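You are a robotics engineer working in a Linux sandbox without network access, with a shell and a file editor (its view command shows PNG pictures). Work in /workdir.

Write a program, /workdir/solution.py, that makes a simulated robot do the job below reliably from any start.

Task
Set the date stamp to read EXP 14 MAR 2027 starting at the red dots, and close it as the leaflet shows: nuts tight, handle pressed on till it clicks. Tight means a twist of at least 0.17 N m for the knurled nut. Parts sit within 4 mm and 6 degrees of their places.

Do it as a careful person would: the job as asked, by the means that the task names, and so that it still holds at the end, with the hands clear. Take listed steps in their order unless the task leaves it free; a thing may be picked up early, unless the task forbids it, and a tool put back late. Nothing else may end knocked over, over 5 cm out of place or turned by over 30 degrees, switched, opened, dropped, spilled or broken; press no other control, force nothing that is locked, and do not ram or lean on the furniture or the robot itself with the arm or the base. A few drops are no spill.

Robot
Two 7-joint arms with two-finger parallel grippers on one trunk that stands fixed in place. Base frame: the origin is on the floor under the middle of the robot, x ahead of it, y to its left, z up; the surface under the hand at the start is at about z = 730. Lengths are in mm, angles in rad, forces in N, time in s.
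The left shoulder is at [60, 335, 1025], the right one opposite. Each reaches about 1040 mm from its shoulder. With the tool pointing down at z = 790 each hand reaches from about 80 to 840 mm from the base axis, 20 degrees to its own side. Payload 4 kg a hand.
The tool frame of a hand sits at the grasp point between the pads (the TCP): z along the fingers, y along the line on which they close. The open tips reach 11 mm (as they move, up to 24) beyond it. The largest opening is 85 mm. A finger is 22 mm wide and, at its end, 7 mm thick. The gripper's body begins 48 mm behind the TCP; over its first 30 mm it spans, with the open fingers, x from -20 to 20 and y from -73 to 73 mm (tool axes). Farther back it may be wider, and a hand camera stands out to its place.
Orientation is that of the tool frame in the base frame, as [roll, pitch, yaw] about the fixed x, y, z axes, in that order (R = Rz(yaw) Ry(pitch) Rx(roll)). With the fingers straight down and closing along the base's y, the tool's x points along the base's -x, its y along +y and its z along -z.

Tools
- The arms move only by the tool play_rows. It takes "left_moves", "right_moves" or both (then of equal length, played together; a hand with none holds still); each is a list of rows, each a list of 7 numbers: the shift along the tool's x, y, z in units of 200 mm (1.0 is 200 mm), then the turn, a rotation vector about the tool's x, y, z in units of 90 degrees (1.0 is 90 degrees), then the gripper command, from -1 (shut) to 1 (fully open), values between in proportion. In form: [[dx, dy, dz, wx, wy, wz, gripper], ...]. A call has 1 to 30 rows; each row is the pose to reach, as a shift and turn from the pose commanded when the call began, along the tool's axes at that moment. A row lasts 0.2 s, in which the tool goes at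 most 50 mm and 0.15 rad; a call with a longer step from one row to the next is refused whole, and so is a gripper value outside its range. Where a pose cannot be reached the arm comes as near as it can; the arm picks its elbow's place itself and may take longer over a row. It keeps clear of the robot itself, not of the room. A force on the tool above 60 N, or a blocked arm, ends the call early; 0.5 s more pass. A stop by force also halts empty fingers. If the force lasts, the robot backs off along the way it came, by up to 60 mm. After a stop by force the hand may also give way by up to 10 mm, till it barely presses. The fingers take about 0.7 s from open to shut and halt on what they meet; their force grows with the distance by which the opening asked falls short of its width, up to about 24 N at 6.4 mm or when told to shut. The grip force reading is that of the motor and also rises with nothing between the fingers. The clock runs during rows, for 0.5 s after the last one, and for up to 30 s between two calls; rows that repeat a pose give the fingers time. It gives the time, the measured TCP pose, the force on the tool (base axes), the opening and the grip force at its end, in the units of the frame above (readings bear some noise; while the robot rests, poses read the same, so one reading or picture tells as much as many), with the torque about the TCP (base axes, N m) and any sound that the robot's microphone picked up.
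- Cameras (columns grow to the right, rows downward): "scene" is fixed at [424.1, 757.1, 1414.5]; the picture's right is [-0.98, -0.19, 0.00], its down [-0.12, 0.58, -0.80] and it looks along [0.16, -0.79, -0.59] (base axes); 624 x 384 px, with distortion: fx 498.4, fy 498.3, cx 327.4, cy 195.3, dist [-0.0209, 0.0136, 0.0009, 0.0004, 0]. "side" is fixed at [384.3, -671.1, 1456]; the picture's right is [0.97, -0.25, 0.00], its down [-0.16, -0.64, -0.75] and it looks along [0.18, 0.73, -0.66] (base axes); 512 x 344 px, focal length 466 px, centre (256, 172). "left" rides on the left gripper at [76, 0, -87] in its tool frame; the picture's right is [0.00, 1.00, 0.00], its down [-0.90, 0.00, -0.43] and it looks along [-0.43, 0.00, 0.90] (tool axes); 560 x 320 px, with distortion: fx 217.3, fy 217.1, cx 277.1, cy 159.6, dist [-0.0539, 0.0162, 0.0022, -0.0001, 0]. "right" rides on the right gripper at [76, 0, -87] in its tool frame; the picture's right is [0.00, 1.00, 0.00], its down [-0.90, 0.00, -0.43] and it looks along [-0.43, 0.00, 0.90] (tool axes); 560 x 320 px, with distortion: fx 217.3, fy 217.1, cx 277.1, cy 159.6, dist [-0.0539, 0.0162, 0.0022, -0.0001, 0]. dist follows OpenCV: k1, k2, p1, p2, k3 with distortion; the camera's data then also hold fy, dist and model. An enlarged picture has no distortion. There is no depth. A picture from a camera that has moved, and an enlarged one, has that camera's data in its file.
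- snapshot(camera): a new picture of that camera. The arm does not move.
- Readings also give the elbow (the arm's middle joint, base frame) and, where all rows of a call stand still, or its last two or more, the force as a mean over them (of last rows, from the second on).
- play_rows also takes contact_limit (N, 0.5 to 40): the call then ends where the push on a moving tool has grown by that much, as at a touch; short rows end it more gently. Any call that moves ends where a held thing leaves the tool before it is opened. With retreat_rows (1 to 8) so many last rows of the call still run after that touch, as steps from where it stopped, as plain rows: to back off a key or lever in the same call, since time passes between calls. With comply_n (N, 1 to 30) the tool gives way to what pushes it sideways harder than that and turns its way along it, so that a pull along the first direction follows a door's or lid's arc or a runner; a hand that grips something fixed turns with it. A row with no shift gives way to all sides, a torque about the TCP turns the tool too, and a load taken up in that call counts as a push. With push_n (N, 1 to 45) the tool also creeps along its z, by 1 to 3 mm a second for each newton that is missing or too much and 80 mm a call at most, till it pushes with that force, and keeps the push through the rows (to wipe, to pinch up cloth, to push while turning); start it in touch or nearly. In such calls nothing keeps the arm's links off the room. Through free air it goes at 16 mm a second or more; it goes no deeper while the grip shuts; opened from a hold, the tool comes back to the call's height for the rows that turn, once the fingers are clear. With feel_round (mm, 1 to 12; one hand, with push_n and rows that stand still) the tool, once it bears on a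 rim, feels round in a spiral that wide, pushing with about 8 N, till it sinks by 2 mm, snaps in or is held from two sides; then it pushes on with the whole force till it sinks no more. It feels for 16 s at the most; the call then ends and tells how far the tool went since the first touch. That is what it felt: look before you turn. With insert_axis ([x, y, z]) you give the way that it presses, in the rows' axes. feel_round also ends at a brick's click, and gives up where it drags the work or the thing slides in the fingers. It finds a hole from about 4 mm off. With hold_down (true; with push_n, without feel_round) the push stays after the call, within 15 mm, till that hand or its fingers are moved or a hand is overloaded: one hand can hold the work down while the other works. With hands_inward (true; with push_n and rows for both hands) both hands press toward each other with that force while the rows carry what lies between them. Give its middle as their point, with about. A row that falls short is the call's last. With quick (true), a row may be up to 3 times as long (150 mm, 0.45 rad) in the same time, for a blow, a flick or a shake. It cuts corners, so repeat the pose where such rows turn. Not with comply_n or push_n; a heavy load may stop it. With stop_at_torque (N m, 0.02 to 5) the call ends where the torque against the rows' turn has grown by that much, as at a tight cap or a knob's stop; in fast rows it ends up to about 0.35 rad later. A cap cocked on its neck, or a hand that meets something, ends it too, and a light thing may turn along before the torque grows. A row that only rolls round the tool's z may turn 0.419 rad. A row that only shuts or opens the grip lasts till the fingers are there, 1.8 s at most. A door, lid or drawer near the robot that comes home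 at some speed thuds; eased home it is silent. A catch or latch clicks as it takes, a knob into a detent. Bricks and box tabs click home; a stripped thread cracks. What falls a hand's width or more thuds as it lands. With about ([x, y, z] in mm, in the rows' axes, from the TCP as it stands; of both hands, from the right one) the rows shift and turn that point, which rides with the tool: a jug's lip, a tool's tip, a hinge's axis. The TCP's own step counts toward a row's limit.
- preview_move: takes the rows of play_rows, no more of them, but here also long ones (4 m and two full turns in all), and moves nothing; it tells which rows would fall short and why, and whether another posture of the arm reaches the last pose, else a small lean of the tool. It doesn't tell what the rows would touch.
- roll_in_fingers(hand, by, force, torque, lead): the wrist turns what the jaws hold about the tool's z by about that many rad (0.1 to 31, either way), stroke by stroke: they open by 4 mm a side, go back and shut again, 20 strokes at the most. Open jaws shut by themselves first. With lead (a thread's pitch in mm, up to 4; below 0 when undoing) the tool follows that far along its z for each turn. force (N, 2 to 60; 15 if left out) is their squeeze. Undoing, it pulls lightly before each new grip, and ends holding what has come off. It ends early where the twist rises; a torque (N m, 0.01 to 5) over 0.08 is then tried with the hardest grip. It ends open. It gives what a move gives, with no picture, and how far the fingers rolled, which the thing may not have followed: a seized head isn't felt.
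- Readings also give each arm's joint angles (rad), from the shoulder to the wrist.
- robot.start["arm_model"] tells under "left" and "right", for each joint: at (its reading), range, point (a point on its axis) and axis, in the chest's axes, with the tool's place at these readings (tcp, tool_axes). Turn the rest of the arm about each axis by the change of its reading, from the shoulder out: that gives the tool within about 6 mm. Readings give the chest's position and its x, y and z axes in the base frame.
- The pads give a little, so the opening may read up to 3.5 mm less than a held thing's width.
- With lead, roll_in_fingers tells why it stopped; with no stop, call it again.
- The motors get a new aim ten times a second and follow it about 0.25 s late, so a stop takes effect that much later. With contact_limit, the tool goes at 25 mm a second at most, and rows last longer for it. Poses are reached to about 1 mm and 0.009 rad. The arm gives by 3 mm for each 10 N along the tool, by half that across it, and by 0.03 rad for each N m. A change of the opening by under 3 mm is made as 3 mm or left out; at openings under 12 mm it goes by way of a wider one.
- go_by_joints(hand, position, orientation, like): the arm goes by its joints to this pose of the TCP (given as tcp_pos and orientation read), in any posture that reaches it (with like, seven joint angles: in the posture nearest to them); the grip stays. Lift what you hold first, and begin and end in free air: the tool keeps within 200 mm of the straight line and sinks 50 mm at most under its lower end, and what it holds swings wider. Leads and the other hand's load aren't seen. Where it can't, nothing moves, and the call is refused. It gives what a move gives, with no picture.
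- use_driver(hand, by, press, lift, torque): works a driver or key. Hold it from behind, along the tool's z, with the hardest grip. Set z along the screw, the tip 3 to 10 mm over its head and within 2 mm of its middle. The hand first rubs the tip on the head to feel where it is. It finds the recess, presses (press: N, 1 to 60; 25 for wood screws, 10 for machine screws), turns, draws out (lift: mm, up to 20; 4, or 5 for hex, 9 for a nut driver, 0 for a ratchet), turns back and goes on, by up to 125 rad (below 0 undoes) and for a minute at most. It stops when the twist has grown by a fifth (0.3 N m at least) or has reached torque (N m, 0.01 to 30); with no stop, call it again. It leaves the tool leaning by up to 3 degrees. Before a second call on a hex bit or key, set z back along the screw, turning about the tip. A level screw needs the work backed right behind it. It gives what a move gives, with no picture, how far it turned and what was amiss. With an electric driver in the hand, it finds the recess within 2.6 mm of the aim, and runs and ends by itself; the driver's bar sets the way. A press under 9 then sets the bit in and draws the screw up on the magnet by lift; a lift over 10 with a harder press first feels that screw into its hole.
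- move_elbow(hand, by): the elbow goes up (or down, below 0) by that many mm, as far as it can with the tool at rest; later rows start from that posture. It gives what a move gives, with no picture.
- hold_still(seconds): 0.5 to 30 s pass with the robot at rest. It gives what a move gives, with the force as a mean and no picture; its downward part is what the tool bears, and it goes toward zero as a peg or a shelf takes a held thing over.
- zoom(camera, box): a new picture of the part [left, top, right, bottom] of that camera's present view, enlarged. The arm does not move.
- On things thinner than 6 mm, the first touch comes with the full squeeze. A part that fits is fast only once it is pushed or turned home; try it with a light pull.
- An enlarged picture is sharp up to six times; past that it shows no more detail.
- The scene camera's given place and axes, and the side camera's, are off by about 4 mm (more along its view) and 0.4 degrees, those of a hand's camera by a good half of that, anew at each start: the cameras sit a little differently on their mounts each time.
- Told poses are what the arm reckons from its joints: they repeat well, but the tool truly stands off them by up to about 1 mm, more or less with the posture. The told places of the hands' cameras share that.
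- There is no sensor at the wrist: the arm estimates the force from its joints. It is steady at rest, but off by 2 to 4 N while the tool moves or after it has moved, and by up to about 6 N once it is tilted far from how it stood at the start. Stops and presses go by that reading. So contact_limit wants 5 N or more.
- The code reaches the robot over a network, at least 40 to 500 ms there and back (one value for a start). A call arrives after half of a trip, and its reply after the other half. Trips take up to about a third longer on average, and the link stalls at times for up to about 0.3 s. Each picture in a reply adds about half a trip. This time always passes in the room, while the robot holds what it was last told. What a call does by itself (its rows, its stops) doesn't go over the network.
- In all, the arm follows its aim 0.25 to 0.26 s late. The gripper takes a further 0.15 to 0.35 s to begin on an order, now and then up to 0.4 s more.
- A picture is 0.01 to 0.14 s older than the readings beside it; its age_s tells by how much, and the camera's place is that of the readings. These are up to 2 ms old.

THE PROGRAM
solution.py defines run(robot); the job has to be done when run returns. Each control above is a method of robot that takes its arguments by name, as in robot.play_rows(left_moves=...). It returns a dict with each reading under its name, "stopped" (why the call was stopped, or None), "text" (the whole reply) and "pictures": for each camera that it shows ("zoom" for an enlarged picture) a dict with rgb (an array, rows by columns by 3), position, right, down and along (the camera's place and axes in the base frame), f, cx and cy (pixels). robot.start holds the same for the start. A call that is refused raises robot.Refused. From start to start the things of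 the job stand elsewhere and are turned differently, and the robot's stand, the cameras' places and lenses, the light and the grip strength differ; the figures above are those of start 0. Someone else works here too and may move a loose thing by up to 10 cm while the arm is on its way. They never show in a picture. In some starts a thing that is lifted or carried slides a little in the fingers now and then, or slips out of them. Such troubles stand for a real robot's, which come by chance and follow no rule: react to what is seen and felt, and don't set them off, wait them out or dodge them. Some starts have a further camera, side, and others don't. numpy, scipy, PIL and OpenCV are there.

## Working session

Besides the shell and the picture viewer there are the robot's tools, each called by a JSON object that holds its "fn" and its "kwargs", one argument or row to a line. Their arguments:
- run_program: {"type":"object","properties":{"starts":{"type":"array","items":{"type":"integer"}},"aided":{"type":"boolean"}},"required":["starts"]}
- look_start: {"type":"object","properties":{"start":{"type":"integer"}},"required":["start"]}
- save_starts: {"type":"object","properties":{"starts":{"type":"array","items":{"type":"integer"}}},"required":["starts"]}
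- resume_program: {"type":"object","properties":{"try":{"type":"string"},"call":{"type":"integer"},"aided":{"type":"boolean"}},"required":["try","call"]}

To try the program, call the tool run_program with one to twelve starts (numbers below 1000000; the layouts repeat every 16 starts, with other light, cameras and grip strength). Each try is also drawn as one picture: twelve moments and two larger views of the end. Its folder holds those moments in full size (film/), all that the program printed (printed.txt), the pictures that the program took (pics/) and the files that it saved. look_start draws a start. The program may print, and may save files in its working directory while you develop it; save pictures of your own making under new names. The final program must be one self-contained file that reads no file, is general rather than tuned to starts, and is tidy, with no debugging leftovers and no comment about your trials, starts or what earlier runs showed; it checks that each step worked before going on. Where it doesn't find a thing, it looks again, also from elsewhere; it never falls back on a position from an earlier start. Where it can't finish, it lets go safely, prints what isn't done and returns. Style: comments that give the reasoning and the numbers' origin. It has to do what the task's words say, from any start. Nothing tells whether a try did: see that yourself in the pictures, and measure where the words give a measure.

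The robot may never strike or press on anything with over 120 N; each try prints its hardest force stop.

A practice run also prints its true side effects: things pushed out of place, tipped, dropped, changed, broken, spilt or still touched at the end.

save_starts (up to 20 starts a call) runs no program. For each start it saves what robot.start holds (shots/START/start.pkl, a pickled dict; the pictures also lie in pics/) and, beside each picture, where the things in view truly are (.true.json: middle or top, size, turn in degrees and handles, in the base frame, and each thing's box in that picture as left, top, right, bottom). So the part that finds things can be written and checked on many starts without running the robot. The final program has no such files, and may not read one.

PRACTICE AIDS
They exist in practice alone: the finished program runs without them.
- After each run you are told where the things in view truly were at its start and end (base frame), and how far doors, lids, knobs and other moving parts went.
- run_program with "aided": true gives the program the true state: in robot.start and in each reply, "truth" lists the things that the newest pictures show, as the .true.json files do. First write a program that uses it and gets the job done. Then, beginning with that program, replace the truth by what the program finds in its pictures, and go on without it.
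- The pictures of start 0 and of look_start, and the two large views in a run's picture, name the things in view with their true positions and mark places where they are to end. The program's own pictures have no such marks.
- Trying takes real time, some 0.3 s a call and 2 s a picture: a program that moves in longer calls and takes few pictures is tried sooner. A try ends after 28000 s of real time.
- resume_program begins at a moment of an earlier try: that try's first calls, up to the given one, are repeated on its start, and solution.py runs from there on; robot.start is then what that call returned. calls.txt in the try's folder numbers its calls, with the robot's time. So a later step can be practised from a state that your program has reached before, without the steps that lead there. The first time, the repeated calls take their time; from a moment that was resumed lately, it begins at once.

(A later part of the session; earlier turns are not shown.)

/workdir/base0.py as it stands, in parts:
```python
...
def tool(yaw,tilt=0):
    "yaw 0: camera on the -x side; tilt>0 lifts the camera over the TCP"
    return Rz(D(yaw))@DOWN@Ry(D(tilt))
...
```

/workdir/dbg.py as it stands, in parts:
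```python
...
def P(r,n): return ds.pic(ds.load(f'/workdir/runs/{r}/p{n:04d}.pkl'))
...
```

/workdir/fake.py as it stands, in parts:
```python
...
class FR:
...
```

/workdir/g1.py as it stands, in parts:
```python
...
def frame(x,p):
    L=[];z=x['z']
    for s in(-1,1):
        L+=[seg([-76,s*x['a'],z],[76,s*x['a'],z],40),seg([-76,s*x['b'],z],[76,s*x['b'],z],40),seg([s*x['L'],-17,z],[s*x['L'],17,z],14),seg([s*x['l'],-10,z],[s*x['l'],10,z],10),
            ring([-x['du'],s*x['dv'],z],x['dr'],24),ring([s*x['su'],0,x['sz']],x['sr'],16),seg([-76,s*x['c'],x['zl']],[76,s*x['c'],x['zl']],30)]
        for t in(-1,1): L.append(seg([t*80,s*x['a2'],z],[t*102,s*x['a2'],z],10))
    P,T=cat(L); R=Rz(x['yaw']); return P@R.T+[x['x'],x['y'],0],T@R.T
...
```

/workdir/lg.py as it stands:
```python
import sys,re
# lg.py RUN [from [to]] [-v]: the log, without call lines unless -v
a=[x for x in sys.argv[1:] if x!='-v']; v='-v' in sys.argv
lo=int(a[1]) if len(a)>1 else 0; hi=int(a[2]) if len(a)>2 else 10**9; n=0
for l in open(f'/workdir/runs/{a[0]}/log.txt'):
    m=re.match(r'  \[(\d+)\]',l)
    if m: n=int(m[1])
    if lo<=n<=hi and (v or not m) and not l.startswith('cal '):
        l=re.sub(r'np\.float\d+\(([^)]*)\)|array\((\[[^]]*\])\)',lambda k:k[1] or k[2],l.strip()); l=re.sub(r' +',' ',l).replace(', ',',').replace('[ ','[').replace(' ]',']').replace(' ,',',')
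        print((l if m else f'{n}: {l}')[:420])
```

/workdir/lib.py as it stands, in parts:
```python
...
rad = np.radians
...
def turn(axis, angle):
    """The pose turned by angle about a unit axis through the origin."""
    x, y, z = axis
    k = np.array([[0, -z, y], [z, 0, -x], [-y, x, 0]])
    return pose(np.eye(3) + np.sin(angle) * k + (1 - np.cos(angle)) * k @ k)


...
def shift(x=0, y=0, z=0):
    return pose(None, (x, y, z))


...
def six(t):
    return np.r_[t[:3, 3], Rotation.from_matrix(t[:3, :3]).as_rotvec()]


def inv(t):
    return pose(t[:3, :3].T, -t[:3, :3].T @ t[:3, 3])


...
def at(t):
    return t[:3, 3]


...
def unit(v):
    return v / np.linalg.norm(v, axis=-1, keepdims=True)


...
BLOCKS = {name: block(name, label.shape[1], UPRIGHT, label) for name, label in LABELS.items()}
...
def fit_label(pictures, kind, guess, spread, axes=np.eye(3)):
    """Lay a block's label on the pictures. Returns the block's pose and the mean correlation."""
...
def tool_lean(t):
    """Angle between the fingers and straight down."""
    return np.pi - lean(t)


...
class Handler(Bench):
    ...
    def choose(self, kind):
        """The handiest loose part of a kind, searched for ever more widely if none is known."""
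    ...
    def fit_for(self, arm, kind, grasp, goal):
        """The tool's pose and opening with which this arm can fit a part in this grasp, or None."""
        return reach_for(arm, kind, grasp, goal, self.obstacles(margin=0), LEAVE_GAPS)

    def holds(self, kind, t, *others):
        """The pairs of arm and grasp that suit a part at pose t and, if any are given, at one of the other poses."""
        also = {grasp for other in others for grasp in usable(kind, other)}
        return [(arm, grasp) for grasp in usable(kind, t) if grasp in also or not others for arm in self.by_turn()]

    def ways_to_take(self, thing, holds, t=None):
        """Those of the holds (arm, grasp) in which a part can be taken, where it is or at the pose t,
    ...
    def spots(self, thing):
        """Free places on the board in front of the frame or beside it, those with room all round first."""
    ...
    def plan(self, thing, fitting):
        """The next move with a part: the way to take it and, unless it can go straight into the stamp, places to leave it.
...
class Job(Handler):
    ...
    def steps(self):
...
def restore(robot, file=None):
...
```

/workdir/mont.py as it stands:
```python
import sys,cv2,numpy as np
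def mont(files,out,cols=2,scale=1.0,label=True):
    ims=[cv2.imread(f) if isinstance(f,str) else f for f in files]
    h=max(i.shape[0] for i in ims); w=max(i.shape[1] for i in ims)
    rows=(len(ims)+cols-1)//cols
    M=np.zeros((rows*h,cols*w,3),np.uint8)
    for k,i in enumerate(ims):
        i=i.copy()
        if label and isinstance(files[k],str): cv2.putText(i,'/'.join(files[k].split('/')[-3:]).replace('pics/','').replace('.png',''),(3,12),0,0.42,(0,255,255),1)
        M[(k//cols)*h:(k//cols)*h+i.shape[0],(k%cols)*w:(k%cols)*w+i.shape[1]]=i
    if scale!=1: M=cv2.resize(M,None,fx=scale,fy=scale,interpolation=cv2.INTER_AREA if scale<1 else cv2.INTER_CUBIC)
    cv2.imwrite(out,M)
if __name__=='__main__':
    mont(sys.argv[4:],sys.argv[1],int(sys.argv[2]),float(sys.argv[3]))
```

View /workdir/runs/018_start3/film.png

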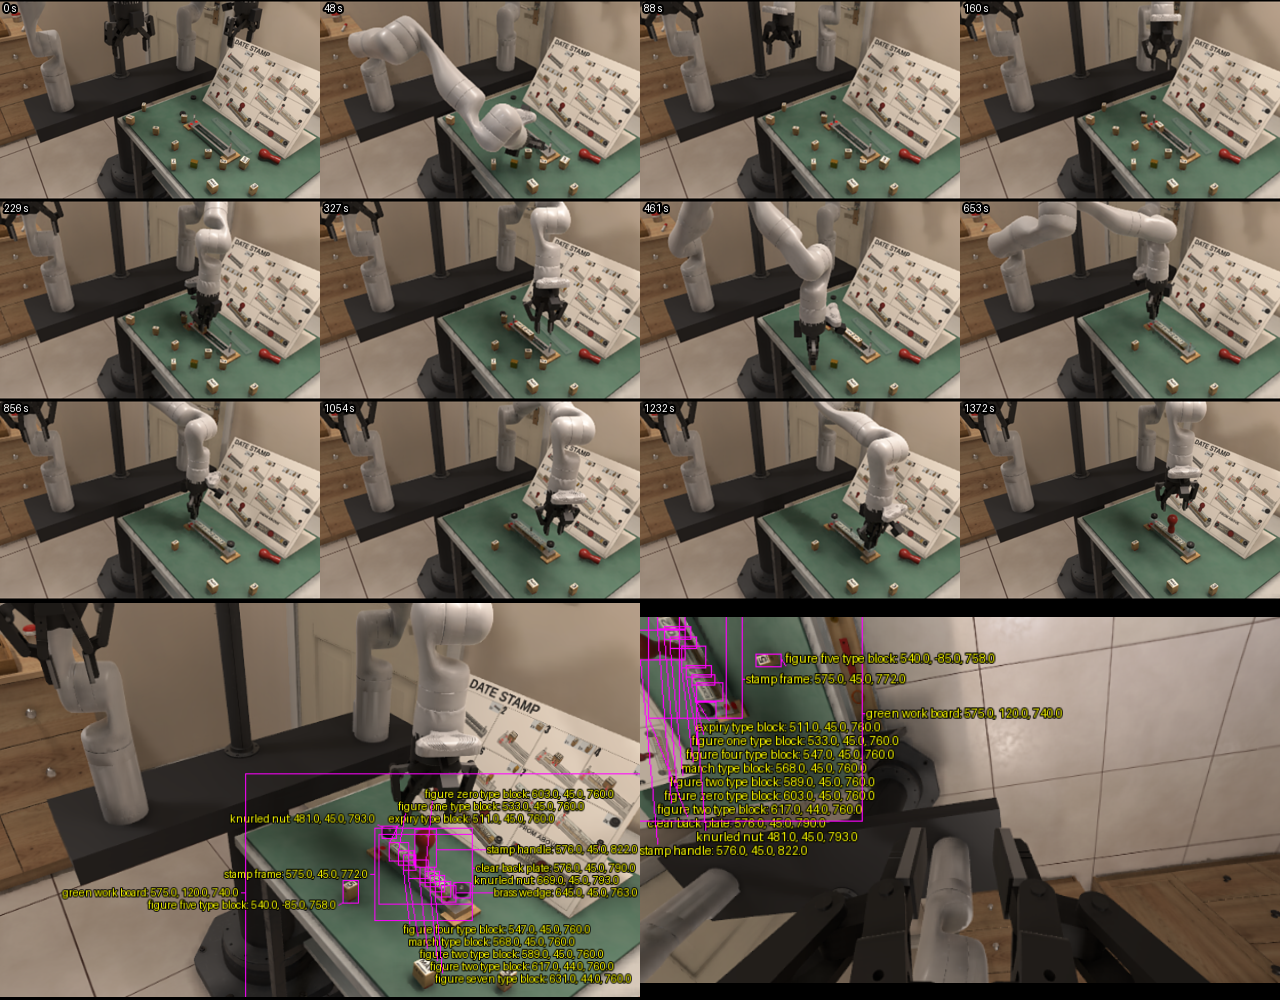

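```bash
cd /workdir; python3 lg.py 018_start3 904 1000 | cut -c1-200 | grep -v refused; python3 lg.py 018_start3 945 975 -v | cut -c1-260
```

```text
905: held ([2.35,0.39,-0.],[0.,0.,0.],0.86)
911: stock handle[455,-54,777]/0:0.81
911: pick handle left [454.8 -53.7 777.4] [454.8 -53.7 814.1] [-51. 0.] 52.0 [-0. 0. 36.7]
913: seen ([-0.23,0.93,0.],-2.23,0.76)
916: seen ([0.3,-0.29,0.],-2.07,0.65)
922: held ([-0.13,-0.28,0.],[0.,0.,0.],0.72)
923: local [-0. -0.09 0.] 0.01 0.93
927: seat [0.11 0.22 1.3]
935: pressed 12 -0.23658179171150095
936: pressed 20 -1.236581791711501
937: pressed 30 -1.236581791711501
938: pressed 45 -1.3365817917115237
941: == done 13 at call 941
```

```bash
cd /workdir; python3 lg.py 018_start3 391 407 -v | cut -c1-260;  python3 lg.py 018_start3 679 693 -v | cut -c1-200
```

```text
[391] 647.6 play_rows right {'contact_limit': 8.0} p[481.7,44.4,821.9] F[1.3,0.5,5.8] T[-0.06,-0.15,-0.01] w24.7 g41.0
391: seat [1.31 -0. 6.4]
[392] 649.5 play_rows right p[481.7,44.4,821.9] F[-0.6,1.0,0.1] T[-0.1,-0.16,0.18] w34.3 g0.1
[393] 652.6 play_rows right p[480.6,44.0,818.5] F[-1.2,0.6,-0.1] T[-0.04,-0.16,-0.1] w34.3 g0.1
[394] 653.6 play_rows right p[480.4,44.5,818.6] F[-0.5,0.9,0.9] T[-0.21,-0.17,-0.08] w34.3 g0.2
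[395] picture right f546.1
395: nut ([-93.6,-0.3,37.26],0.51) tool [-94.54 -1.04 36.1]
[396] 654.9 play_rows right p[480.4,45.6,819.9] F[-0.8,0.1,0.9] T[-0.16,-0.28,-0.25] w34.3 g0.1
[397] 656.5 play_rows right p[481.0,45.4,819.9] F[1.0,0.2,0.6] T[-0.15,-0.2,-0.18] w24.7 g41.0
[398] 663.4 play_rows right {'stop_at_torque': 0.2} p[481.3,45.6,819.5] F[1.5,-1.4,0.0] T[-0.08,-0.37,-0.03] w24.7 g41.0
[399] 664.8 play_rows right p[480.7,45.8,819.2] F[-1.1,0.7,0.5] T[-0.15,-0.14,-0.11] w34.3 g0.1
[400] 668.8 play_rows right p[481.5,45.3,819.8] F[-0.5,0.4,0.6] T[0.09,-0.12,-0.14] w34.3 g0.1
[401] 670.7 play_rows right p[480.7,45.8,819.7] F[-2.3,0.5,-0.1] T[0.03,-0.36,-0.16] w34.3 g0.0
[402] picture right f555.8
402: nut ([-94.,-0.,37.32],0.52) tool [-94.3 0.24 37.2]
[403] 672.6 play_rows right p[481.0,45.7,819.8] F[-0.5,0.0,0.4] T[-0.19,-0.57,-0.2] w24.7 g40.5
[404] 676.7 play_rows right {'stop_at_torque': 0.2} p[481.4,45.4,819.6] F[-0.5,-0.4,-0.6] T[-0.03,-0.32,-0.08] w24.7 g40.9 stopped in row 8 (right hand): the torque grew by the amount asked; the commanded pose is now the measured one stopped in row 8 (right ha
[405] 678.1 play_rows right p[481.5,45.4,819.6] F[-1.1,0.4,-0.5] T[0.02,-0.26,-0.01] w34.3 g0.2
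[406] picture right f555.8
406: nut None tool [-93.58 -0.16 37.1]
[407] 679.7 play_rows right p[480.9,45.2,869.9] F[0.4,-0.2,-0.3] T[0.18,-0.1,-0.15] w34.3 g0.1
407: == done 11 at call 407
[679] 1029.0 play_rows left p[480.4,45.3,811.9] F[0.2,-2.6,0.1] T[0.42,0.38,-0.13] w34.3 g0.1
[680] 1030.6 play_rows left p[481.5,46.1,812.1] F[0.6,-2.2,0.6] T[0.35,0.21,-0.14] w24.7 g41.0
[681] 1031.7 play_rows left p[481.5,45.7,812.0] F[0.6,0.7,2.0] T[0.03,0.01,-0.06] w24.7 g41.1
[682] 1032.7 play_rows left p[481.7,45.5,812.0] F[-0.6,0.4,1.4] T[0.11,-0.28,0.01] w24.7 g40.7
[683] 1033.7 play_rows left p[481.2,45.7,812.0] F[1.3,-1.9,0.2] T[0.2,-0.25,0.09] w24.7 g40.4
[684] 1034.8 play_rows left p[481.3,45.6,811.9] F[-0.6,-1.1,0.9] T[0.08,-0.05,0.06] w24.7 g40.3
[685] 1035.8 play_rows left p[481.4,45.4,811.9] F[0.4,-1.5,0.2] T[0.12,0.11,0.13] w24.7 g40.6
[686] 1036.8 play_rows left p[481.5,45.2,811.9] F[-0.1,-0.2,-0.3] T[0.12,0.11,0.12] w24.7 g40.5
[687] 1037.8 play_rows left p[481.4,45.6,811.8] F[1.2,-3.0,0.8] T[0.06,-0.09,0.07] w24.7 g41.2
[688] 1038.9 play_rows left p[481.5,45.3,811.8] F[0.7,-1.4,0.4] T[-0.03,0.11,0.13] w24.7 g41.1
[689] 1039.9 play_rows left p[481.4,45.1,811.8] F[1.5,-0.6,0.2] T[-0.09,0.17,0.01] w24.7 g40.6
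[690] 1040.9 play_rows left p[481.3,45.0,811.7] F[0.9,-2.3,0.2] T[0.22,0.23,-0.01] w24.7 g40.6
[691] 1041.9 play_rows left p[481.2,45.1,811.7] F[-0.5,-1.2,0.8] T[0.12,0.04,0.06] w24.7 g41.1
[692] 1042.9 play_rows left p[481.0,45.1,811.7] F[-1.1,-1.1,1.1] T[0.15,0.02,0.2] w24.7 g40.9
[693] 1043.9 play_rows left p[480.8,45.2,811.6] F[-3.5,-2.0,1.4] T[-0.16,-0.23,0.25] w24.7 g40.7
693: probe -0.13 -0.01 0.07 0.14 0.22 0.19 0.26 0.25 0.20 0.26 0.14 0.12 0.19 0.33 0.38
```

```bash
cd /workdir; grep -n "^  \[9[2-4][0-9]\]" runs/018_start3/log.txt | sed -n 5,22p | cut -c1-420; echo; python3 lg.py 018_start4 | awk -F: '$1>395' | cut -c1-220 | grep -v refused | grep -v -e "^[0-9]*: seen" -e stock -e local| head -80
```

```text
1166:  [924] 1348.5 play_rows left {'contact_limit': 8.0} p[574.9, 44.7, 888.8] F[0.2, -1.1, -0.4] T[0.25, -0.07, 0.12] w35.3 g40.8 
1167:  [925] 1349.4 play_rows left {'contact_limit': 8.0} p[574.5, 44.7, 883.5] F[0.7, -0.9, -0.5] T[0.21, 0.04, 0.12] w35.3 g40.7 
1168:  [926] 1350.2 play_rows left {'contact_limit': 8.0} p[575.7, 45.2, 878.4] F[-0.1, -1.0, -0.3] T[0.19, -0.01, 0.12] w35.3 g40.3 
1169:  [927] 1352.2 play_rows left {'contact_limit': 8.0} p[575.2, 45.2, 860.4] F[-1.9, -0.8, 5.1] T[0.11, -0.26, 0.15] w35.3 g40.1 
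1171:  [928] picture left f643.2
1172:  [929] 1354.3 play_rows left  p[575.2, 45.4, 860.6] F[-1.1, -1.5, 0.3] T[0.2, -0.17, 0.15] w44.4 g0.0 
1173:  [930] 1355.5 play_rows left  p[575.1, 45.2, 907.5] F[-0.7, -0.4, -1.5] T[-0.05, -0.07, -0.08] w44.4 g0.1 
1174:  [931] picture left f846.3
1175:  [932] 1357.3 play_rows left  p[575.2, 45.0, 907.7] F[-0.8, 0.1, -0.8] T[-0.16, -0.09, -0.04] w0.0 g32.8 
1176:  [933] 1358.1 play_rows left  p[574.8, 46.0, 888.0] F[-0.8, -0.2, 0.6] T[-0.16, -0.14, 0.09] w0.0 g33.0 
1177:  [934] 1359.7 play_rows left {'contact_limit': 8.0} p[575.7, 44.3, 880.8] F[0.1, 0.8, 4.5] T[-0.16, 0.17, 0.21] w0.0 g31.0 
1178:  [935] 1361.9 play_rows left {'push_n': 12} p[576.4, 43.9, 880.7] F[-0.2, 2.0, 11.6] T[-0.17, 0.27, 0.2] w0.0 g30.5 
1180:  [936] 1364.1 play_rows left {'push_n': 20} p[575.7, 44.5, 879.7] F[-1.9, 3.9, 19.6] T[-0.12, 0.53, 0.16] w0.0 g30.8  heard: snap
1182:  [937] 1366.4 play_rows left {'push_n': 30} p[575.8, 44.3, 879.7] F[-4.9, 5.9, 29.7] T[-0.09, 0.6, 0.16] w0.0 g30.5 
1184:  [938] 1368.6 play_rows left {'push_n': 45} p[576.1, 44.0, 879.6] F[-8.1, 8.2, 43.5] T[-0.03, 0.73, 0.14] w0.0 g30.3 
1186:  [939] 1369.8 play_rows left  p[576.2, 44.9, 899.1] F[0.5, -1.1, -0.2] T[0.11, 0.12, 0.15] w0.0 g33.0 
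1187:  [940] 1371.6 play_rows left  p[575.8, 44.6, 899.5] F[0.1, -1.0, 0.1] T[0.11, 0.1, 0.15] w60.5 g0.1 
1188:  [941] picture left f815.1

396: nut ([-94.08,0.36,37.06],0.45) tool [-94.03 1.09 37.8]
403: nut ([-94.08,0.36,36.4],0.46) tool [-94.19 0.28 36.9]
407: nut ([-93.92,0.34,34.15],0.48) tool [-9.369e+01 -2.000e-02 3.690e+01]
412: nut ([-94.02,0.38,35.75],0.55) tool [-94.06 0.43 33.8]
414: == done 11 at call 414
418: pick nut left [314.1 191.2 748.2] [315.3 192.4 771.7] [-136. 4.] 40.0 [1.6 0. 23.4]
431: held ([0.01,0.04,-0.],[0.,0.,0.],0.74)
436: seat [0.13 0.25 6.21]
439: nut ([94.,0.,38.72],0.51) tool [95.08 -0.31 35.55]
445: nut ([9.398e+01,-2.000e-02,3.879e+01],0.49) tool [93.48 -0.22 39.25]
471: probe 0.07 0.02 0.00 -0.06 -0.02 -0.02 0.06 0.05 0.06 -0.01 -0.09 -0.01 -0.07 -0.12 -0.03 -0.01 -0.08 -0.19 -0.07 -0.01 -0.07 -0.13 -0.01 -0.02 -0.06 0.07 0.00
474: nut ([94.09,-0.34,36.94],0.46) tool [93.5 -0.25 38.85]
496: probe 0.06 0.02 -0.08 0.04 -0.07 -0.07 -0.06 -0.03 0.02 -0.02 0.04 -0.09 -0.11 -0.11 0.02 -0.07 0.00 -0.02 -0.01 -0.04 0.05 0.02
499: nut None tool [93.26 -0.15 36.95]
520: probe 0.0 -0.03 0.11 0.03 0.04 0.09 0.07 0.04 0.01 -0.03 0.03 0.00 -0.02 0.04 0.15 0.04 0.09 0.08 0.10 0.11 0.04 0.09
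523: nut ([9.416e+01,3.000e-02,3.697e+01],0.45) tool [93.58 0.56 36.15]
543: probe -0.05 -0.02 0.05 -0.11 0.13 0.06 0.16 -0.09 0.11 0.12 0.11 0.09 0.02 0.04 -0.05 0.07 0.13 0.16 0.03 0.22
545: nut None tool [93.59 0.68 37.35]
546: == done 12 at call 546
551: nut ([-94.03,0.4,33.07],0.6) tool [-93.46 -0.38 36.29]
581: probe 0.08 0.01 -0.08 0.00 0.00 0.20 -0.22 0.10 0.10 0.14 -0.03 0.03 -0.02 0.11 0.09 0.04 0.07 0.08 -0.08 0.00 -0.03 0.14 0.07 0.02 0.08 0.18 -0.04 0.11 0.02 -0.03
584: nut ([-94.08,0.36,33.51],0.6) tool [-93.95 0.93 33.09]
602: probe 0.1 0.03 -0.04 -0.08 -0.11 -0.10 0.01 0.01 -0.10 0.13 0.04 0.19 0.01 0.09 0.09 -0.05 -0.01 0.05 -0.04
605: nut ([-93.05,0.11,34.37],0.57) tool [-94.22 0.94 32.89]
626: probe 0.18 -0.02 -0.15 -0.25 -0.24 -0.19 -0.16 -0.08 -0.15 0.04 -0.11 -0.07 -0.03 0.00 0.16 -0.21 -0.11 -0.10 -0.16 -0.17 -0.22
629: nut ([-93.96,-0.21,32.55],0.49) tool [-94.43 0.64 34.69]
633: probe -0.19 0.07 0.34 0.36
642: nut ([94.09,0.2,36.47],0.42) tool [94.4 -0.13 36.99]
669: probe -0.03 0.01 0.07 0.23 0.04 0.16 0.29 0.15 0.00 0.04 0.08 0.21 0.15 0.14 0.16 0.12 0.10 0.23 0.31 0.30 0.03 0.15 0.25 0.24 0.13 0.18 0.34 0.27
672: nut None tool [94.84 -0.15 37.29]
693: probe 0.11 -0.10 0.08 -0.13 0.00 -0.02 -0.02 -0.01 -0.11 -0.13 -0.05 -0.05 -0.04 0.07 0.00 0.05 -0.05 0.09 0.01 0.02 0.04
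696: nut ([94.11,-0.17,34.4],0.5) tool [94.1 0.26 36.79]
718: probe 0.08 0.05 -0.06 -0.09 -0.04 -0.01 -0.04 0.03 0.07 0.04 -0.12 0.02 -0.06 -0.15 -0.05 -0.05 -0.03 -0.04 0.00 0.00 -0.16 0.15
721: nut ([9.400e+01,5.000e-02,3.468e+01],0.54) tool [9.326e+01 7.000e-02 3.369e+01]
737: probe 0.1 -0.01 0.21 0.13 0.19 0.20 0.20 0.22 0.19 0.27 0.25 0.11 0.03 0.21 0.29 0.52
744: nut ([-94.08,0.36,32.25],0.51) tool [-93.63 -0.63 32.89]
749: probe 0.01 0.09 0.32 0.18 0.50
757: nut ([93.84,-0.23,33.15],0.48) tool [94.47 -0.76 35.49]
767: probe 0.07 -0.06 0.18 0.08 0.05 -0.04 0.09 0.23 0.23 0.40
771: pick handle left [739. 100.1 757.4] [751. 87.3 782.1] [133. 6.] 52.0 [-22.7 0. 20.]
781: put [455.3 -115.7 757.4] [178. 6.]
784: held ([0.26,0.7,0.],[0.,0.,0.],0.73)
790: pick handle right [456.2 -117.4 757.4] [488.7 -117.4 775.2] [180. 39.] 52.0 [-14.3 0. 34.3]
800: put [455.3 -115.7 776.2] [0. 45.]
802: held ([1.62,0.56,0.],[0.,0.,0.],0.83)
808: pick handle left [455.7 -115.4 776.2] [455.7 -115.4 812.9] [-52. 0.] 52.0 [-0. 0. 36.7]
819: held ([-0.63,-0.13,0.],[0.,0.,0.],0.65)
824: seat [0.21 -0.22 1.49]
832: pressed 12 0.19123542078955325
833: pressed 20 0.19123542078955325
834: pressed 30 0.09123542078953051
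835: pressed 45 -0.008764579210378542
838: == done 13 at call 838
```

```bash
cd /workdir; grep -H "heard" runs/01[5-8]*/log.txt | sed 's/p\[.*heard/ heard/' | cut -c1-200; python3 lg.py 018_start4 820 838 -v | cut -c1-200; grep -h roll_in runs/01[67]*/log.txt | cut -c1-600 | head -12
```

```text
runs/018_start3/log.txt:  [936] 1364.1 play_rows left {'push_n': 20}  heard: snap
runs/018_start4/log.txt:  [832] 1550.1 play_rows left {'push_n': 12}  heard: snap
[820] picture left f452.7
820: local [-0.01 -0.04 0.] -0.01 0.83
[821] 1534.4 play_rows left {'contact_limit': 8.0} p[573.4,45.2,887.0] F[0.8,0.4,0.2] T[-0.07,0.02,0.09] w34.8 g32.6
[822] 1535.4 play_rows left {'contact_limit': 8.0} p[573.2,45.4,882.2] F[0.4,1.5,0.7] T[-0.17,-0.07,0.07] w34.8 g32.3
[823] 1536.5 play_rows left {'contact_limit': 8.0} p[573.8,44.9,877.3] F[1.9,0.8,1.0] T[-0.07,0.23,0.15] w34.8 g32.9
[824] 1538.7 play_rows left {'contact_limit': 8.0} p[573.7,45.0,859.5] F[0.0,1.0,6.1] T[0.05,0.08,0.01] w34.8 g32.4
824: seat [0.21 -0.22 1.49]
[825] picture left f643.7
[826] 1541.0 play_rows left p[573.7,45.1,859.6] F[0.5,0.5,1.0] T[0.08,0.03,0.08] w44.3 g0.0
[827] 1542.4 play_rows left p[573.8,45.4,906.7] F[1.7,0.2,0.2] T[0.09,0.12,-0.1] w44.3 g0.1
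[828] picture left f846.3
[829] 1544.7 play_rows left p[573.8,45.3,906.3] F[1.6,0.7,0.5] T[-0.05,0.09,0.09] w0.0 g25.2
[830] 1545.7 play_rows left p[574.5,44.2,887.4] F[1.7,2.6,0.5] T[-0.32,0.21,-0.02] w0.0 g24.9
[831] 1547.7 play_rows left {'contact_limit': 8.0} p[575.3,44.3,881.0] F[0.2,1.6,7.0] T[-0.03,0.02,-0.05] w0.0 g22.7
[832] 1550.1 play_rows left {'push_n': 12} p[575.1,44.4,879.9] F[-2.8,3.9,11.3] T[-0.04,-0.02,-0.01] w0.0 g22.7 heard: snap
832: pressed 12 0.19123542078955325
[833] 1552.6 play_rows left {'push_n': 20} p[575.2,44.3,879.9] F[-5.3,5.7,20.3] T[0.0,0.05,-0.01] w0.0 g23.2
833: pressed 20 0.19123542078955325
[834] 1555.0 play_rows left {'push_n': 30} p[575.4,44.1,879.8] F[-8.4,7.7,30.6] T[0.05,0.12,0.01] w0.0 g23.0
834: pressed 30 0.09123542078953051
[835] 1557.4 play_rows left {'push_n': 45} p[575.3,44.2,879.7] F[-12.1,10.2,46.0] T[0.16,0.26,0.03] w0.0 g22.3
835: pressed 45 -0.008764579210378542
[836] 1558.8 play_rows left p[575.2,44.4,899.5] F[1.2,0.9,0.2] T[-0.07,0.12,0.06] w0.0 g24.9
[837] 1560.8 play_rows left p[575.3,44.4,899.4] F[1.2,0.9,0.1] T[-0.07,0.12,0.05] w59.9 g0.0
[838] picture left f815.1
838: == done 13 at call 838
  [320] 555.6 roll_in_fingers right {'by': 6.3, 'lead': 1.0, 'torque': 0.25} p[481.7, 44.7, 821.2] F[-0.5, 1.2, -1.1] T[-0.12, -0.17, -0.08] w37.7 g0.1  fingers rolled: 6.301 strokes: 3
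  [322] 588.5 roll_in_fingers right {'by': 6.3, 'lead': 1.0, 'torque': 0.25} p[481.0, 43.5, 819.8] F[-0.9, 0.4, 0.4] T[-0.21, -0.17, -0.09] w37.7 g0.1  fingers rolled: 6.301 strokes: 3
  [324] 648.4 roll_in_fingers right {'by': 31, 'lead': 1.0, 'torque': 0.25} p[482.3, 44.6, 818.4] F[-0.5, 0.8, -0.4] T[-0.06, -0.25, -0.04] w37.7 g0.0  fingers rolled: 12.741 strokes: 5
  [326] 708.1 roll_in_fingers right {'by': 31, 'lead': 1.0, 'torque': 0.25} p[481.7, 45.2, 817.8] F[-0.8, 0.1, 0.1] T[0.13, -0.25, -0.06] w37.2 g0.0  fingers rolled: 12.566 strokes: 5
  [328] 757.7 roll_in_fingers right {'by': 31, 'lead': 1.0, 'torque': 0.25} p[481.3, 45.1, 818.0] F[-1.1, 1.4, 0.0] T[-0.29, -0.24, 0.11] w36.7 g0.1 the twist at the wrist rose to the torque asked for fingers rolled: 4.241 strokes: 5 stopped: the twist at the wrist rose to the torque asked for
  [355] 824.5 roll_in_fingers left {'by': 6.3, 'lead': 1.0, 'torque': 0.25} p[670.1, 46.7, 831.2] F[0.7, -0.4, 0.2] T[0.07, 0.3, 0.04] w37.2 g0.2  fingers rolled: 6.301 strokes: 4
  [357] 857.3 roll_in_fingers left {'by': 6.3, 'lead': 1.0, 'torque': 0.25} p[669.5, 46.6, 833.2] F[-0.4, -1.5, 0.4] T[0.08, 0.06, 0.04] w37.2 g0.1  fingers rolled: 6.301 strokes: 4
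  [359] 892.4 roll_in_fingers left {'by': 31, 'lead': 1.0, 'torque': 0.25} p[670.2, 46.6, 839.8] F[-0.3, -2.1, 1.3] T[0.26, -0.04, 0.06] w0.0 g31.9 the grip shut on nothing fingers rolled: 5.934 strokes: 3 stopped: the grip shut on nothing
```

```bash
cd /workdir; for r in runs/018_*; do echo $r $(stat -c %y $r/ck00.pkl | cut -c12-19) $(ls -t $r/p0*.pkl | tail -1 | xargs stat -c %y | cut -c12-19) $(stat -c %y $r/log.txt | cut -c12-19); done; ls runs/018_start3 | grep -v -e '^p0' -e '^ck'; tail -3 runs/018_start3/calls.txt | cut -c1-200; du -sh runs; df -h /workdir | tail -1; for s in 12 0 8 2; do echo == $s; python3 lg.py 018_start$s | tail -7 | cut -c1-330; done
```

```text
runs/018_start0 02:43:08 02:40:58 02:49:38
runs/018_start12 02:43:44 02:41:36 02:51:19
runs/018_start2 02:43:12 02:40:54 02:50:18
runs/018_start3 02:43:38 02:41:31 03:28:10
runs/018_start4 02:43:27 02:40:58 03:34:31
runs/018_start8 02:43:19 02:41:01 02:46:00
calls.txt
film
film.png
log.txt
pics
printed.txt
solution.py
939 1369.8 s play_rows
940 1371.6 s play_rows
941 1371.7 s zoom
1.3G	runs
/dev/vda        252G  2.7G   79G   4% /
== 12
219: held ([0.13,0.18,-0.],[0.,0.,0.],0.82)
220: local [0.02 -0.07 0.] -0.0 0.71
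225: seat [0.61 -0.18 0.2]
226: slid [0.41 -0.17 0.]
229: check ([0.48,-0.46,-0.15],0.99)
229: == done 6 at call 229
232: stock 2[885,68,759]/0:0.99
== 0
217: held ([-0.4,0.03,0.],[0.,0.,0.],0.88)
218: local [0.85 0.07 0.] 0.0 0.7
223: seat [-0.51 0.56 0.4]
224: slid [-0.41 -0.24 0.4]
227: check ([0.45,1.8,-0.66],0.99)
227: == done 5 at call 227
229: stock 0[498,248,759]/0:0.99
== 8
111: held ([0.09,0.69,-0.],[0.,0.,0.],0.92)
112: local [0.77 -0.17 0.] -0.05 0.8
117: seat [0.37 0.48 0.8]
118: slid [-0.43 0.39 0.8]
121: check ([0.84,0.5,0.12],0.99)
121: == done 2 at call 121
124: stock 2[717,-305,760]/0:0.99 tipped block[701,-368,739]/90:0.37
== 2
218: slid [-0.47 0.38 0.6]
221: check ([0.06,0.36,-0.18],0.99)
221: == done 6 at call 221
224: stock nut[716,197,750]/0:0.65 tipped block[721,339,738]/90:0.45
224: MISSED the 2 is not where it was
232: stock 7[794,209,760]/0:0.98 nut[807,272,750]/0:0.86 nut[716,198,750]/0:0.67 nut[884,357,743]/90:0.31 tipped block[720,340,738]/90:0.46
234: stock tipped block[721,340,738]/90:0.60
```

```bash
cd /workdir; cat t11.py; cat fake.py | head -60; cat dbg.py
```

```text
# offline planning test on truth
import lib,fake,json,sys,time,numpy as np
from lib import *
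NAMES={'expiry':'EXP','figure one':'1','figure four':'4','march':'MAR','figure two':'2','figure zero':'0','figure seven':'7','figure five':'5','figure three':'3','may':'MAY'}
FR={n:v for ns,v in (((0,2,10,15),(695,25,-90)),((1,6,9,14),(695,75,-90)),((3,4,11),(575,45,0)),((5,7,8),(695,-25,-90)),((12,),(625,-5,0)),((13,),(695,-125,-90))) for n in ns}
def setup(n):
    j=Job(fake.FR(n)); T={}
    for cam in ('scene','side','left','right'):
        for t in json.load(open(f'shots/{n}/pics/000_{cam}.true.json'))['things']: T[(t['name'],tuple(t['centre']))]=t
    for t in T.values():
        P=shift(*t['centre'])@turn(Z,rad(t.get('yaw',0))); nm=t['name']
        if nm=='stamp frame': j.frame=level(P,760)
        elif 'type block' in nm:
            k=[v for k,v in NAMES.items() if nm.startswith(k)][0]
            if t['tilt']<5: j.things.append(Thing(BLOCKS[k],raised(P,0.5)))
            else: j.things.append(Thing(TIPPED[0],P@turn(X,rad(t['tilt']))))
        elif 'wedge' in nm: j.things.append(Thing(WEDGE,P))
        elif 'nut' in nm: j.things.append(Thing(NUT,raised(P,0.5)))
        elif 'plate' in nm: j.things.append(Thing(PLATE,level(P,747)))
        elif 'handle' in nm: j.things.append(Thing(HANDLE,shift(*t['centre'][:2],742)@turn(Z,rad(t['yaw']))@HANDLE.rests[1]))
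    j.frame=shift(*FR[n%16][:2],760)@turn(Z,rad(FR[n%16][2]))
    return j
if __name__=='__main__':
  for n in map(int,sys.argv[1:]):
    j=setup(n); out=[]; t0=time.time()
    steps=list(j.steps())
    if len(steps)<10: steps+=[(PLATE,(0,0,19.5),None),(NUT,(-94,0,29),None),(NUT,(94,0,29),None),(HANDLE,(0,0,57),None)]
    for kind,place,_ in steps:
        goal=j.frame@shift(*place); j.survey_board=lambda *a:None
        try:
            th=j.choose(kind)
            fitting=[(a,g) for a,g in j.holds(kind,goal) if g.fits and j.fit_for(a,kind,g,goal)]
            s=''
            for it in range(4):
                way,leave=j.plan(th,fitting if th.kind is kind else None)
                s+=f"{way[0].name[0]}{np.degrees(tool_lean(way[2])):.0f}"+(f"/{(way[3]-way[1].width)/2:g}" if way[3]-way[1].width<16 else '')
                if not leave: break
                leave=next(j.ways_to_take(th,[way[:2]],next(leave)))[2:]
                s+=f'>{np.degrees(tool_lean(leave[0])):.0f},'; th.pose=leave[0]@inv(way[1].pose); j.active=way[0]
                if lean(th.pose)<0.2: th.kind=kind
            j.active=way[0]
            out.append(f"{kind.name[:3]}:{s}"+('' if fitting else '!NOFIT'))
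            j.things.remove(th)
        except Trouble as e: out.append(f'{kind.name}:[{e}]')
        j.fitted.append(Thing(kind,goal))
    print(n,*out,f'{time.time()-t0:.0f}s',flush=True)
import pickle,numpy as np
from scipy.spatial.transform import Rotation as R
class FR:
    class Refused(Exception): pass
    def __init__(s,n): s.start=pickle.load(open(f'/workdir/shots/{n}/start.pkl','rb'))
import ds,lib,cv2,numpy as np
from lib import *
from mont import mont
np.set_printoptions(suppress=True,precision=2,linewidth=170)
def P(r,n): return ds.pic(ds.load(f'/workdir/runs/{r}/p{n:04d}.pkl'))
def show(p,edges,t,reach=1.5,hiders=(),crop=None,up=3):
    pts,found,across=p.match(edges,t,reach,hiders); im=cv2.resize(p.raw[...,::-1],None,fx=up,fy=up,interpolation=cv2.INTER_CUBIC)
    px=p.pixels(carry(t,pts))
    for a,b in zip(px,found):
        cv2.circle(im,tuple(np.rint((a+.5)*up-.5).astype(int).tolist()),1,(255,255,0),-1); cv2.circle(im,tuple(np.rint((b+.5)*up-.5).astype(int).tolist()),1,(0,0,255),-1)
    if crop:
        c=(p.pixels(at(t))*up).astype(int); h=int(crop*p.scale(at(t))*up); im=cv2.copyMakeBorder(im,h,h,h,h,0)[c[1]:c[1]+2*h,c[0]:c[0]+2*h]; im=cv2.resize(im,(400,400),interpolation=cv2.INTER_AREA)
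    return im
def resid(p,edges,t,reach=1.5,hiders=()):
    """mean offset, in mm in the part's own axes, of found edge per straight edge"""
    pts,found,across=p.match(edges,t,reach,hiders); m=((p.pixels(carry(t,pts))-found)*across).sum(1)
    return pts,m
```

```bash
cd /workdir; cat >> dbg.py <<'E'
import fake,glob
def job(run,k=None):
    n=int(run.split('start')[1])%16
    f=sorted(glob.glob(f'/workdir/runs/{run}/ck*.pkl'))[-1] if k is None else f'/workdir/runs/{run}/ck{k:02d}.pkl'
    j,done=restore(fake.FR(n),f); return j,done
E
cat > t13.py <<'E'
from dbg import *
for run,name in (('018_start0','0'),('018_start12','2')):
    j,done=job(run); print(run,done,[(t.kind.name,at(t.pose).round().astype(int).tolist(),round(t.match,2)) for t in j.things])
    kind,place,_=list(j.steps())[done]; goal=j.frame@shift(*place)
    th=j.choose(kind)
    fitting=[(a,g) for a,g in j.holds(kind,goal) if g.fits and j.fit_for(a,kind,g,goal)]
    print(len(fitting),[(a.name[0],round(np.degrees(tool_lean(g.pose)))) for a,g in fitting][::6])
    ways=list(j.ways_to_take(th,j.holds(kind,th.pose))); print('ways',len(ways),[(w[0].name[0],round(np.degrees(tool_lean(w[2])))) for w in ways[:12]])
    print('spots',np.round(j.spots(th)))
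    try: print(j.plan(th,fitting)[0][2].round(1))
    except Trouble as e: print(e)
E
python3 t13.py
```

```text
018_start0 5 [('MAY', [555, -141, 759], 1.0), ('0', [495, 251, 747], 1.0), ('7', [750, 313, 759], 1.0), ('0', [498, 249, 759], 1.0), ('handle', [757, -116, 758], 1.0), ('wedge', [665, 285, 757], 1.0), ('nut', [798, 215, 749], 1.0), ('nut', [795, 324, 749], 1.0), ('nut', [902, 363, 737], 1.0), ('plate', [772, 54, 748], 1.0), ('2', [707, -150, 759], 1.0), ('3', [646, -215, 759], 1.0), ('5', [566, 59, 759], 1.0), ('nut', [462, -84, 737], 1.0)]
4 [('r', 0)]
ways 0 []
spots [[ 536.  -34.  743.]
 [ 596.  -14.  743.]
 [ 536.  146.  743.]
 [ 596.  -74.  743.]
 [ 596.  146.  743.]
 [ 576.  206.  743.]
 [ 636.  206.  743.]
 [ 535. -214.  743.]]
the 0 cannot be taken where it is
018_start12 6 [('7', [374, -119, 759], 1.0), ('2', [884, 68, 759], 1.0), ('handle', [854, 26, 758], 1.0), ('nut', [288, 10, 737], 1.0), ('nut', [395, 47, 749], 1.0), ('nut', [262, -3, 737], 1.0), ('MAY', [790, -145, 759], 1.0), ('5', [590, -134, 759], 1.0), ('3', [865, -55, 759], 1.0), ('wedge', [837, -102, 756], 1.0), ('plate', [626, 91, 747], 1.0), ('nut', [262, 43, 737], 1.0), ('nut', [367, 121, 749], 1.0)]
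6 [('r', 0)]
ways 0 []
spots [[ 466. -105.  742.]
 [ 446. -165.  742.]
 [ 506. -145.  742.]
 [ 426.  -65.  742.]
 [ 465.   75.  742.]
 [ 526.  -85.  742.]
 [ 666. -105.  742.]
 [ 445.   -5.  742.]]
the 2 cannot be taken where it is
```

```bash
cd /workdir; python3 lg.py 018_start3 45 100 | cut -c1-200; echo; python3 lg.py 018_start3 300 336 | cut -c1-200; echo; python3 lg.py 018_start12 45 85 | cut -c1-200
```

```text
70: stock 4[437,-98,759]/0:0.99 1[283,-59,759]/0:0.98 2[437,31,759]/0:0.97 MAR[327,-146,759]/0:0.99 5[540,-85,759]/0:0.99 2[696,-10,759]/0:0.98 0[633,-17,759]/0:0.99 7[608,-139,759]/0:0.99 EXP[729,52,
70: == done 0 at call 70
72: stock 2[696,-9,759]/0:0.99 EXP[729,52,759]/0:0.99
72: pick EXP left [729.2 51.7 759.4] [728.7 53.5 788.4] [-76. 4.] 38.0 [1.8 0. 28.9]
75: seen ([0.19,-0.81,0.],0.05,0.98)
78: seen ([0.09,-0.51,0.],-0.01,0.98)
84: held None
84: MISSED the EXP does not sit in the fingers as it should
92: stock 2[438,32,759]/0:0.98 4[437,-97,759]/0:0.98 EXP[514,45,759]/0:0.98 5[540,-84,759]/0:0.99 0[633,-16,759]/0:0.99 7[608,-139,759]/0:0.99 wedge[642,-84,757]/0:0.51 nut[397,57,749]/0:0.88 plate[59
94: stock EXP[514,45,759]/0:0.99
94: pick EXP left [513.8 44.8 759.4] [513.8 44.8 788.4] [179. 0.] 38.0 [-0. 0. 29.]
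97: seen ([0.38,0.05,0.],-0.0,0.99)
100: seen ([0.1,-0.03,0.],-0.01,0.97)

302: seen ([0.15,0.33,0.],0.18,1.0)
305: seen ([-0.11,0.04,0.],-0.04,1.0)
308: put [454.9 -114.5 756.9] [90. 0.]
310: held ([-0.03,0.,-0.],[0.,0.,0.],1.0)
316: stock wedge[455,-115,757]/0:0.98
316: pick wedge right [454.6 -114.9 756.9] [449.1 -114.8 783.4] [-1. 0.] 38.0 [5.5 0. 26.5]
319: seen ([0.61,0.27,0.],0.25,1.0)
322: seen ([0.16,0.09,0.],0.14,0.91)
327: held ([0.2,-0.,0.],[0.,0.,0.],1.0)
328: local [0.06 -0.24 0.] -0.0 0.83
332: seat [-0.26 0.83 0.9]
333: slid [-0.26 0.83 0.9]
336: check ([-0.08,0.59,1.07],0.91)
336: == done 9 at call 336

67: stock 7[374,-119,759]/0:0.98 2[445,87,759]/0:0.97 1[348,-10,759]/0:0.97 4[465,12,759]/0:0.98 0[513,-175,759]/0:0.99 5[590,-135,759]/0:0.98 MAR[651,-124,759]/0:0.98 EXP[670,-75,759]/0:0.98 MAY[791,
67: == done 0 at call 67
69: stock MAR[652,-123,759]/0:0.99 EXP[669,-75,759]/0:0.99
69: pick EXP right [669.5 -74.8 758.5] [669.5 -74.8 787.5] [142. 0.] 29.0 [-0. 0. 29.]
73: seen ([-0.39,0.38,0.],-0.34,0.99)
76: seen None
76: MISSED the EXP has moved
```

```bash
cd /workdir; cat ds.py | head -50; python3 lg.py 018_start3 78 86 -v | cut -c1-170; python3 - <<'E'
from dbg import *
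ims=[P('018_start3',n).raw[...,::-1] for n in (78,81,84)]+[P('018_start12',76).raw[...,::-1]]
ims=[cv2.resize(i,(560,320)) for i in ims]
cv2.imwrite('v/a.png',np.vstack([np.hstack(ims[:2]),np.hstack(ims[2:])]))
E
```

```text
import pickle,glob,cv2,numpy as np
def load(f):
    d=pickle.load(open(f,'rb')); d['data']['rgb']=cv2.imdecode(d['data']['rgb'],1); d['file']=f; return d
def run(r): return [load(f) for f in sorted(glob.glob(f'/workdir/runs/{r}/p0*.pkl'))]
if __name__=='__main__':
    import sys; from mont import mont
    r,a,b,cols,sc=sys.argv[1],int(sys.argv[2]),int(sys.argv[3]),int(sys.argv[4]),float(sys.argv[5])
    ims=[]
    for f in sorted(glob.glob(f'/workdir/runs/{r}/p0*.pkl')):
        n=int(f[-8:-4])
        if a<=n<=b:
            im=load(f)['data']['rgb'][...,::-1].copy(); cv2.putText(im,str(n),(3,20),0,0.7,(0,255,255),2); ims.append(im)
    mont(ims,'v/a.png',cols,sc); print(len(ims))
RUNS=['010_start2','010_start3']+[f'011_start{k}' for k in (4,5,6,7,8,10,12,13)]
class FA:
    def __init__(s,name,mount=None): s.name=name; s.mount=np.eye(4) if mount is None else mount
def pic(d,arm=None):
    import lib
    a=arm or FA(d['hand'],d['mount']); a.now=d["tool"]; a.width=d["opening"]; p=lib.Picture(d['data'],a); p.raw=d['data']['rgb']; p.file=d['file']; p.n=int(d['file'][-8:-4]); p.truth=d['truth']; p.opening=d['opening']; return p
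def truth(r): return pickle.load(open(f'/workdir/runs/{r}/truth.pkl','rb'))
def vote_im(p):
    C=np.array([(0,110,0),(60,140,220),(0,255,255),(0,0,255),(40,40,40),(220,220,220)]); V=p.votes[:6].copy(); V[4]+=0.01; V[5]=np.minimum(V[5],-V[4])
    im=C[V.argmax(0)].astype(np.uint8); im[V.max(0)<0]=(255,0,255); im[(p.votes[6]>0)&(V[0]>0)]=(255,180,0); return im
def draw(p,things,im=None):
    import lib
    im=p.raw[...,::-1].copy() if im is None else im
    for th in things:
        for b in (th.boxes() if hasattr(th,'boxes') else [th]):
            c=lib.shell(-b.half,b.half,1e4); u=p.pixels(lib.carry(b.pose,c))
            if abs(u).max()>3000: continue
            for i in range(8):
                for j in range(i):
                    if (c[i]!=c[j]).sum()==1: cv2.line(im,tuple((u[i]*8).astype(int).tolist()),tuple((u[j]*8).astype(int).tolist()),(255,255,0),1,cv2.LINE_AA,3)
    return im
[78] picture left f618.4
78: seen ([0.09,-0.51,0.],-0.01,0.98)
[79] 138.5 play_rows left p[729.2,52.7,789.5] F[0.9,-0.5,-0.3] T[0.04,0.21,0.04] w22.1 g40.8
[80] picture left f617.5
[81] 140.5 play_rows left p[729.4,52.2,839.2] F[2.0,-0.2,0.2] T[0.24,0.43,-0.13] w22.1 g41.2
[82] 141.8 go_by_joints left p[710.7,60.5,888.6] F[1.4,-0.9,-1.5] T[0.06,0.24,0.1] w22.1 g41.2
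[83] 147.0 go_by_joints left p[513.2,44.8,839.8] F[1.2,0.7,1.1] T[-0.09,0.24,0.07] w22.1 g41.0
[84] picture left f613.3
84: held None
84: MISSED the EXP does not sit in the fingers as it should
[85] 149.0 play_rows left p[513.4,44.9,840.0] F[0.9,0.6,1.4] T[-0.08,0.2,0.07] w39.6 g0.0
[86] 150.0 play_rows left p[513.3,45.5,869.8] F[0.2,0.1,0.0] T[-0.09,0.07,0.1] w39.6 g0.1Traceback (most recent call last):
  File "<stdin>", line 2, in <module>
  File "/workdir/dbg.py", line 5, in P
    def P(r,n): return ds.pic(ds.load(f'/workdir/runs/{r}/p{n:04d}.pkl'))
                              ~~~~~~~^^^^^^^^^^^^^^^^^^^^^^^^^^^^^^^^^^^
  File "/workdir/ds.py", line 3, in load
    d=pickle.load(open(f,'rb')); d['data']['rgb']=cv2.imdecode(d['data']['rgb'],1); d['file']=f; return d
                  ~~~~^^^^^^^^
FileNotFoundError: [Errno 2] No such file or directory: '/workdir/runs/018_start3/p0081.pkl'
```

```bash
cd /workdir; cat >> dbg.py <<'E'
def view(items,cols=2,sc=1.0):
    ims=[]
    for it in items:
        if isinstance(it,tuple): im=P(*it).raw[...,::-1].copy(); cv2.putText(im,f'{it[0][-7:]}:{it[1]}',(3,16),0,0.5,(0,255,255),1)
        else: im=it
        ims.append(im)
    mont(ims,'/workdir/v/a.png',cols,sc)
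E
python3 -c "
from dbg import *
view([('018_start3',80),('018_start3',84),('018_start12',73),('018_start12',76)])"
```

```text
(no output)
```

View /workdir/v/a.png

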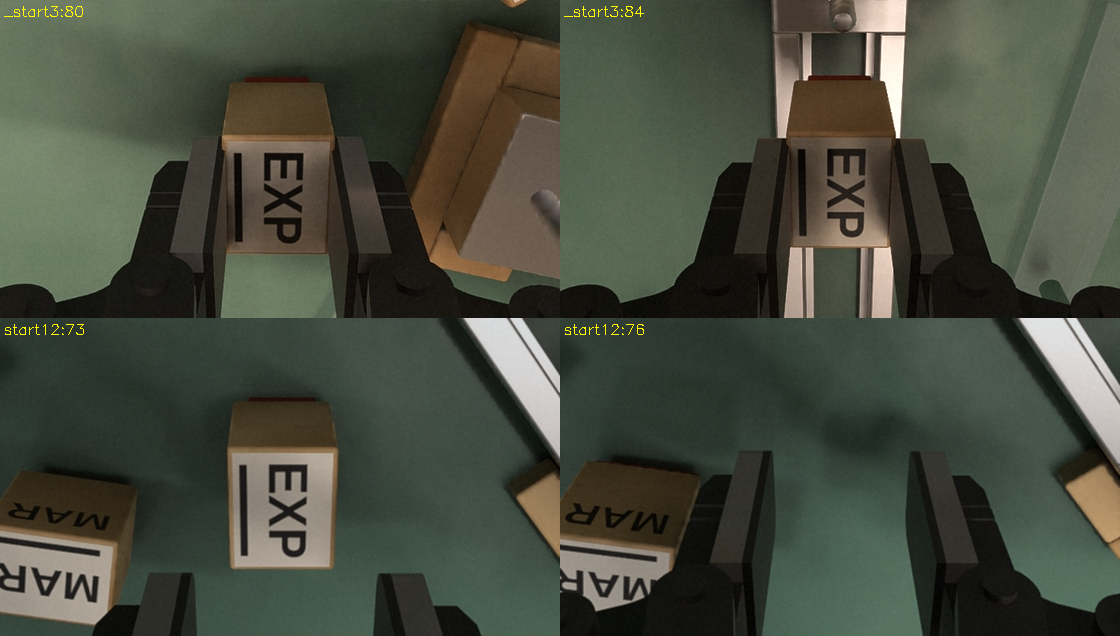

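```bash
cd /workdir; cat > t14.py <<'E'
from dbg import *
a,b=P('018_start3',80),P('018_start3',84); k=BLOCKS['EXP']
print(np.degrees(tool_lean(a.tool)),np.degrees(tool_lean(b.tool)))
g=shift(729.3,51.2,759.4)@turn(Z,rad(104))
for p in (a,b):
    ax=np.c_[unit(np.cross(p.tool[:3,1],Z)),p.tool[:3,1],Z]
    for sp in ((2,.5,0,0,0,0),(2,.5,2,0,0,0),(2,.5,2,0,0.05,0),(2,.5,2,0.05,0.05,0.05)):
        t,m=fit_label([p],k,g,np.array(sp)/2,ax)
        t,m=fit_label([p],k,t,np.array(sp)/2,ax)
        print(((at(t)-at(g))@ax).round(2),np.degrees(six(t@inv(g))[3:]@ax).round(2),round(m,3))
    if p is a: g=b.tool@inv(a.tool)@fit_label([p],k,g,np.array((2,.5,0,0,0,0))/2,ax)[0]
E
python3 t14.py
```

```text
4.187645096271136 3.901538534929336
[-1.08 -0.38  0.  ] [0. 0. 0.] 0.956
[-0.63 -0.38 -0.68] [0. 0. 0.] 0.958
[-0.36 -0.38 -1.04] [-0.   -0.17  0.  ] 0.959
[-0.38 -0.26 -1.04] [ 0.42 -0.12 -0.13] 0.959
[-1.06 -0.43 -0.  ] [0. 0. 0.] 0.77
[ 1.68 -0.47 -4.39] [0. 0. 0.] 0.856
[ 1.52 -0.46 -4.22] [0.   0.21 0.  ] 0.855
[ 1.58 -0.11 -4.22] [ 1.28  0.02 -0.21] 0.856
```

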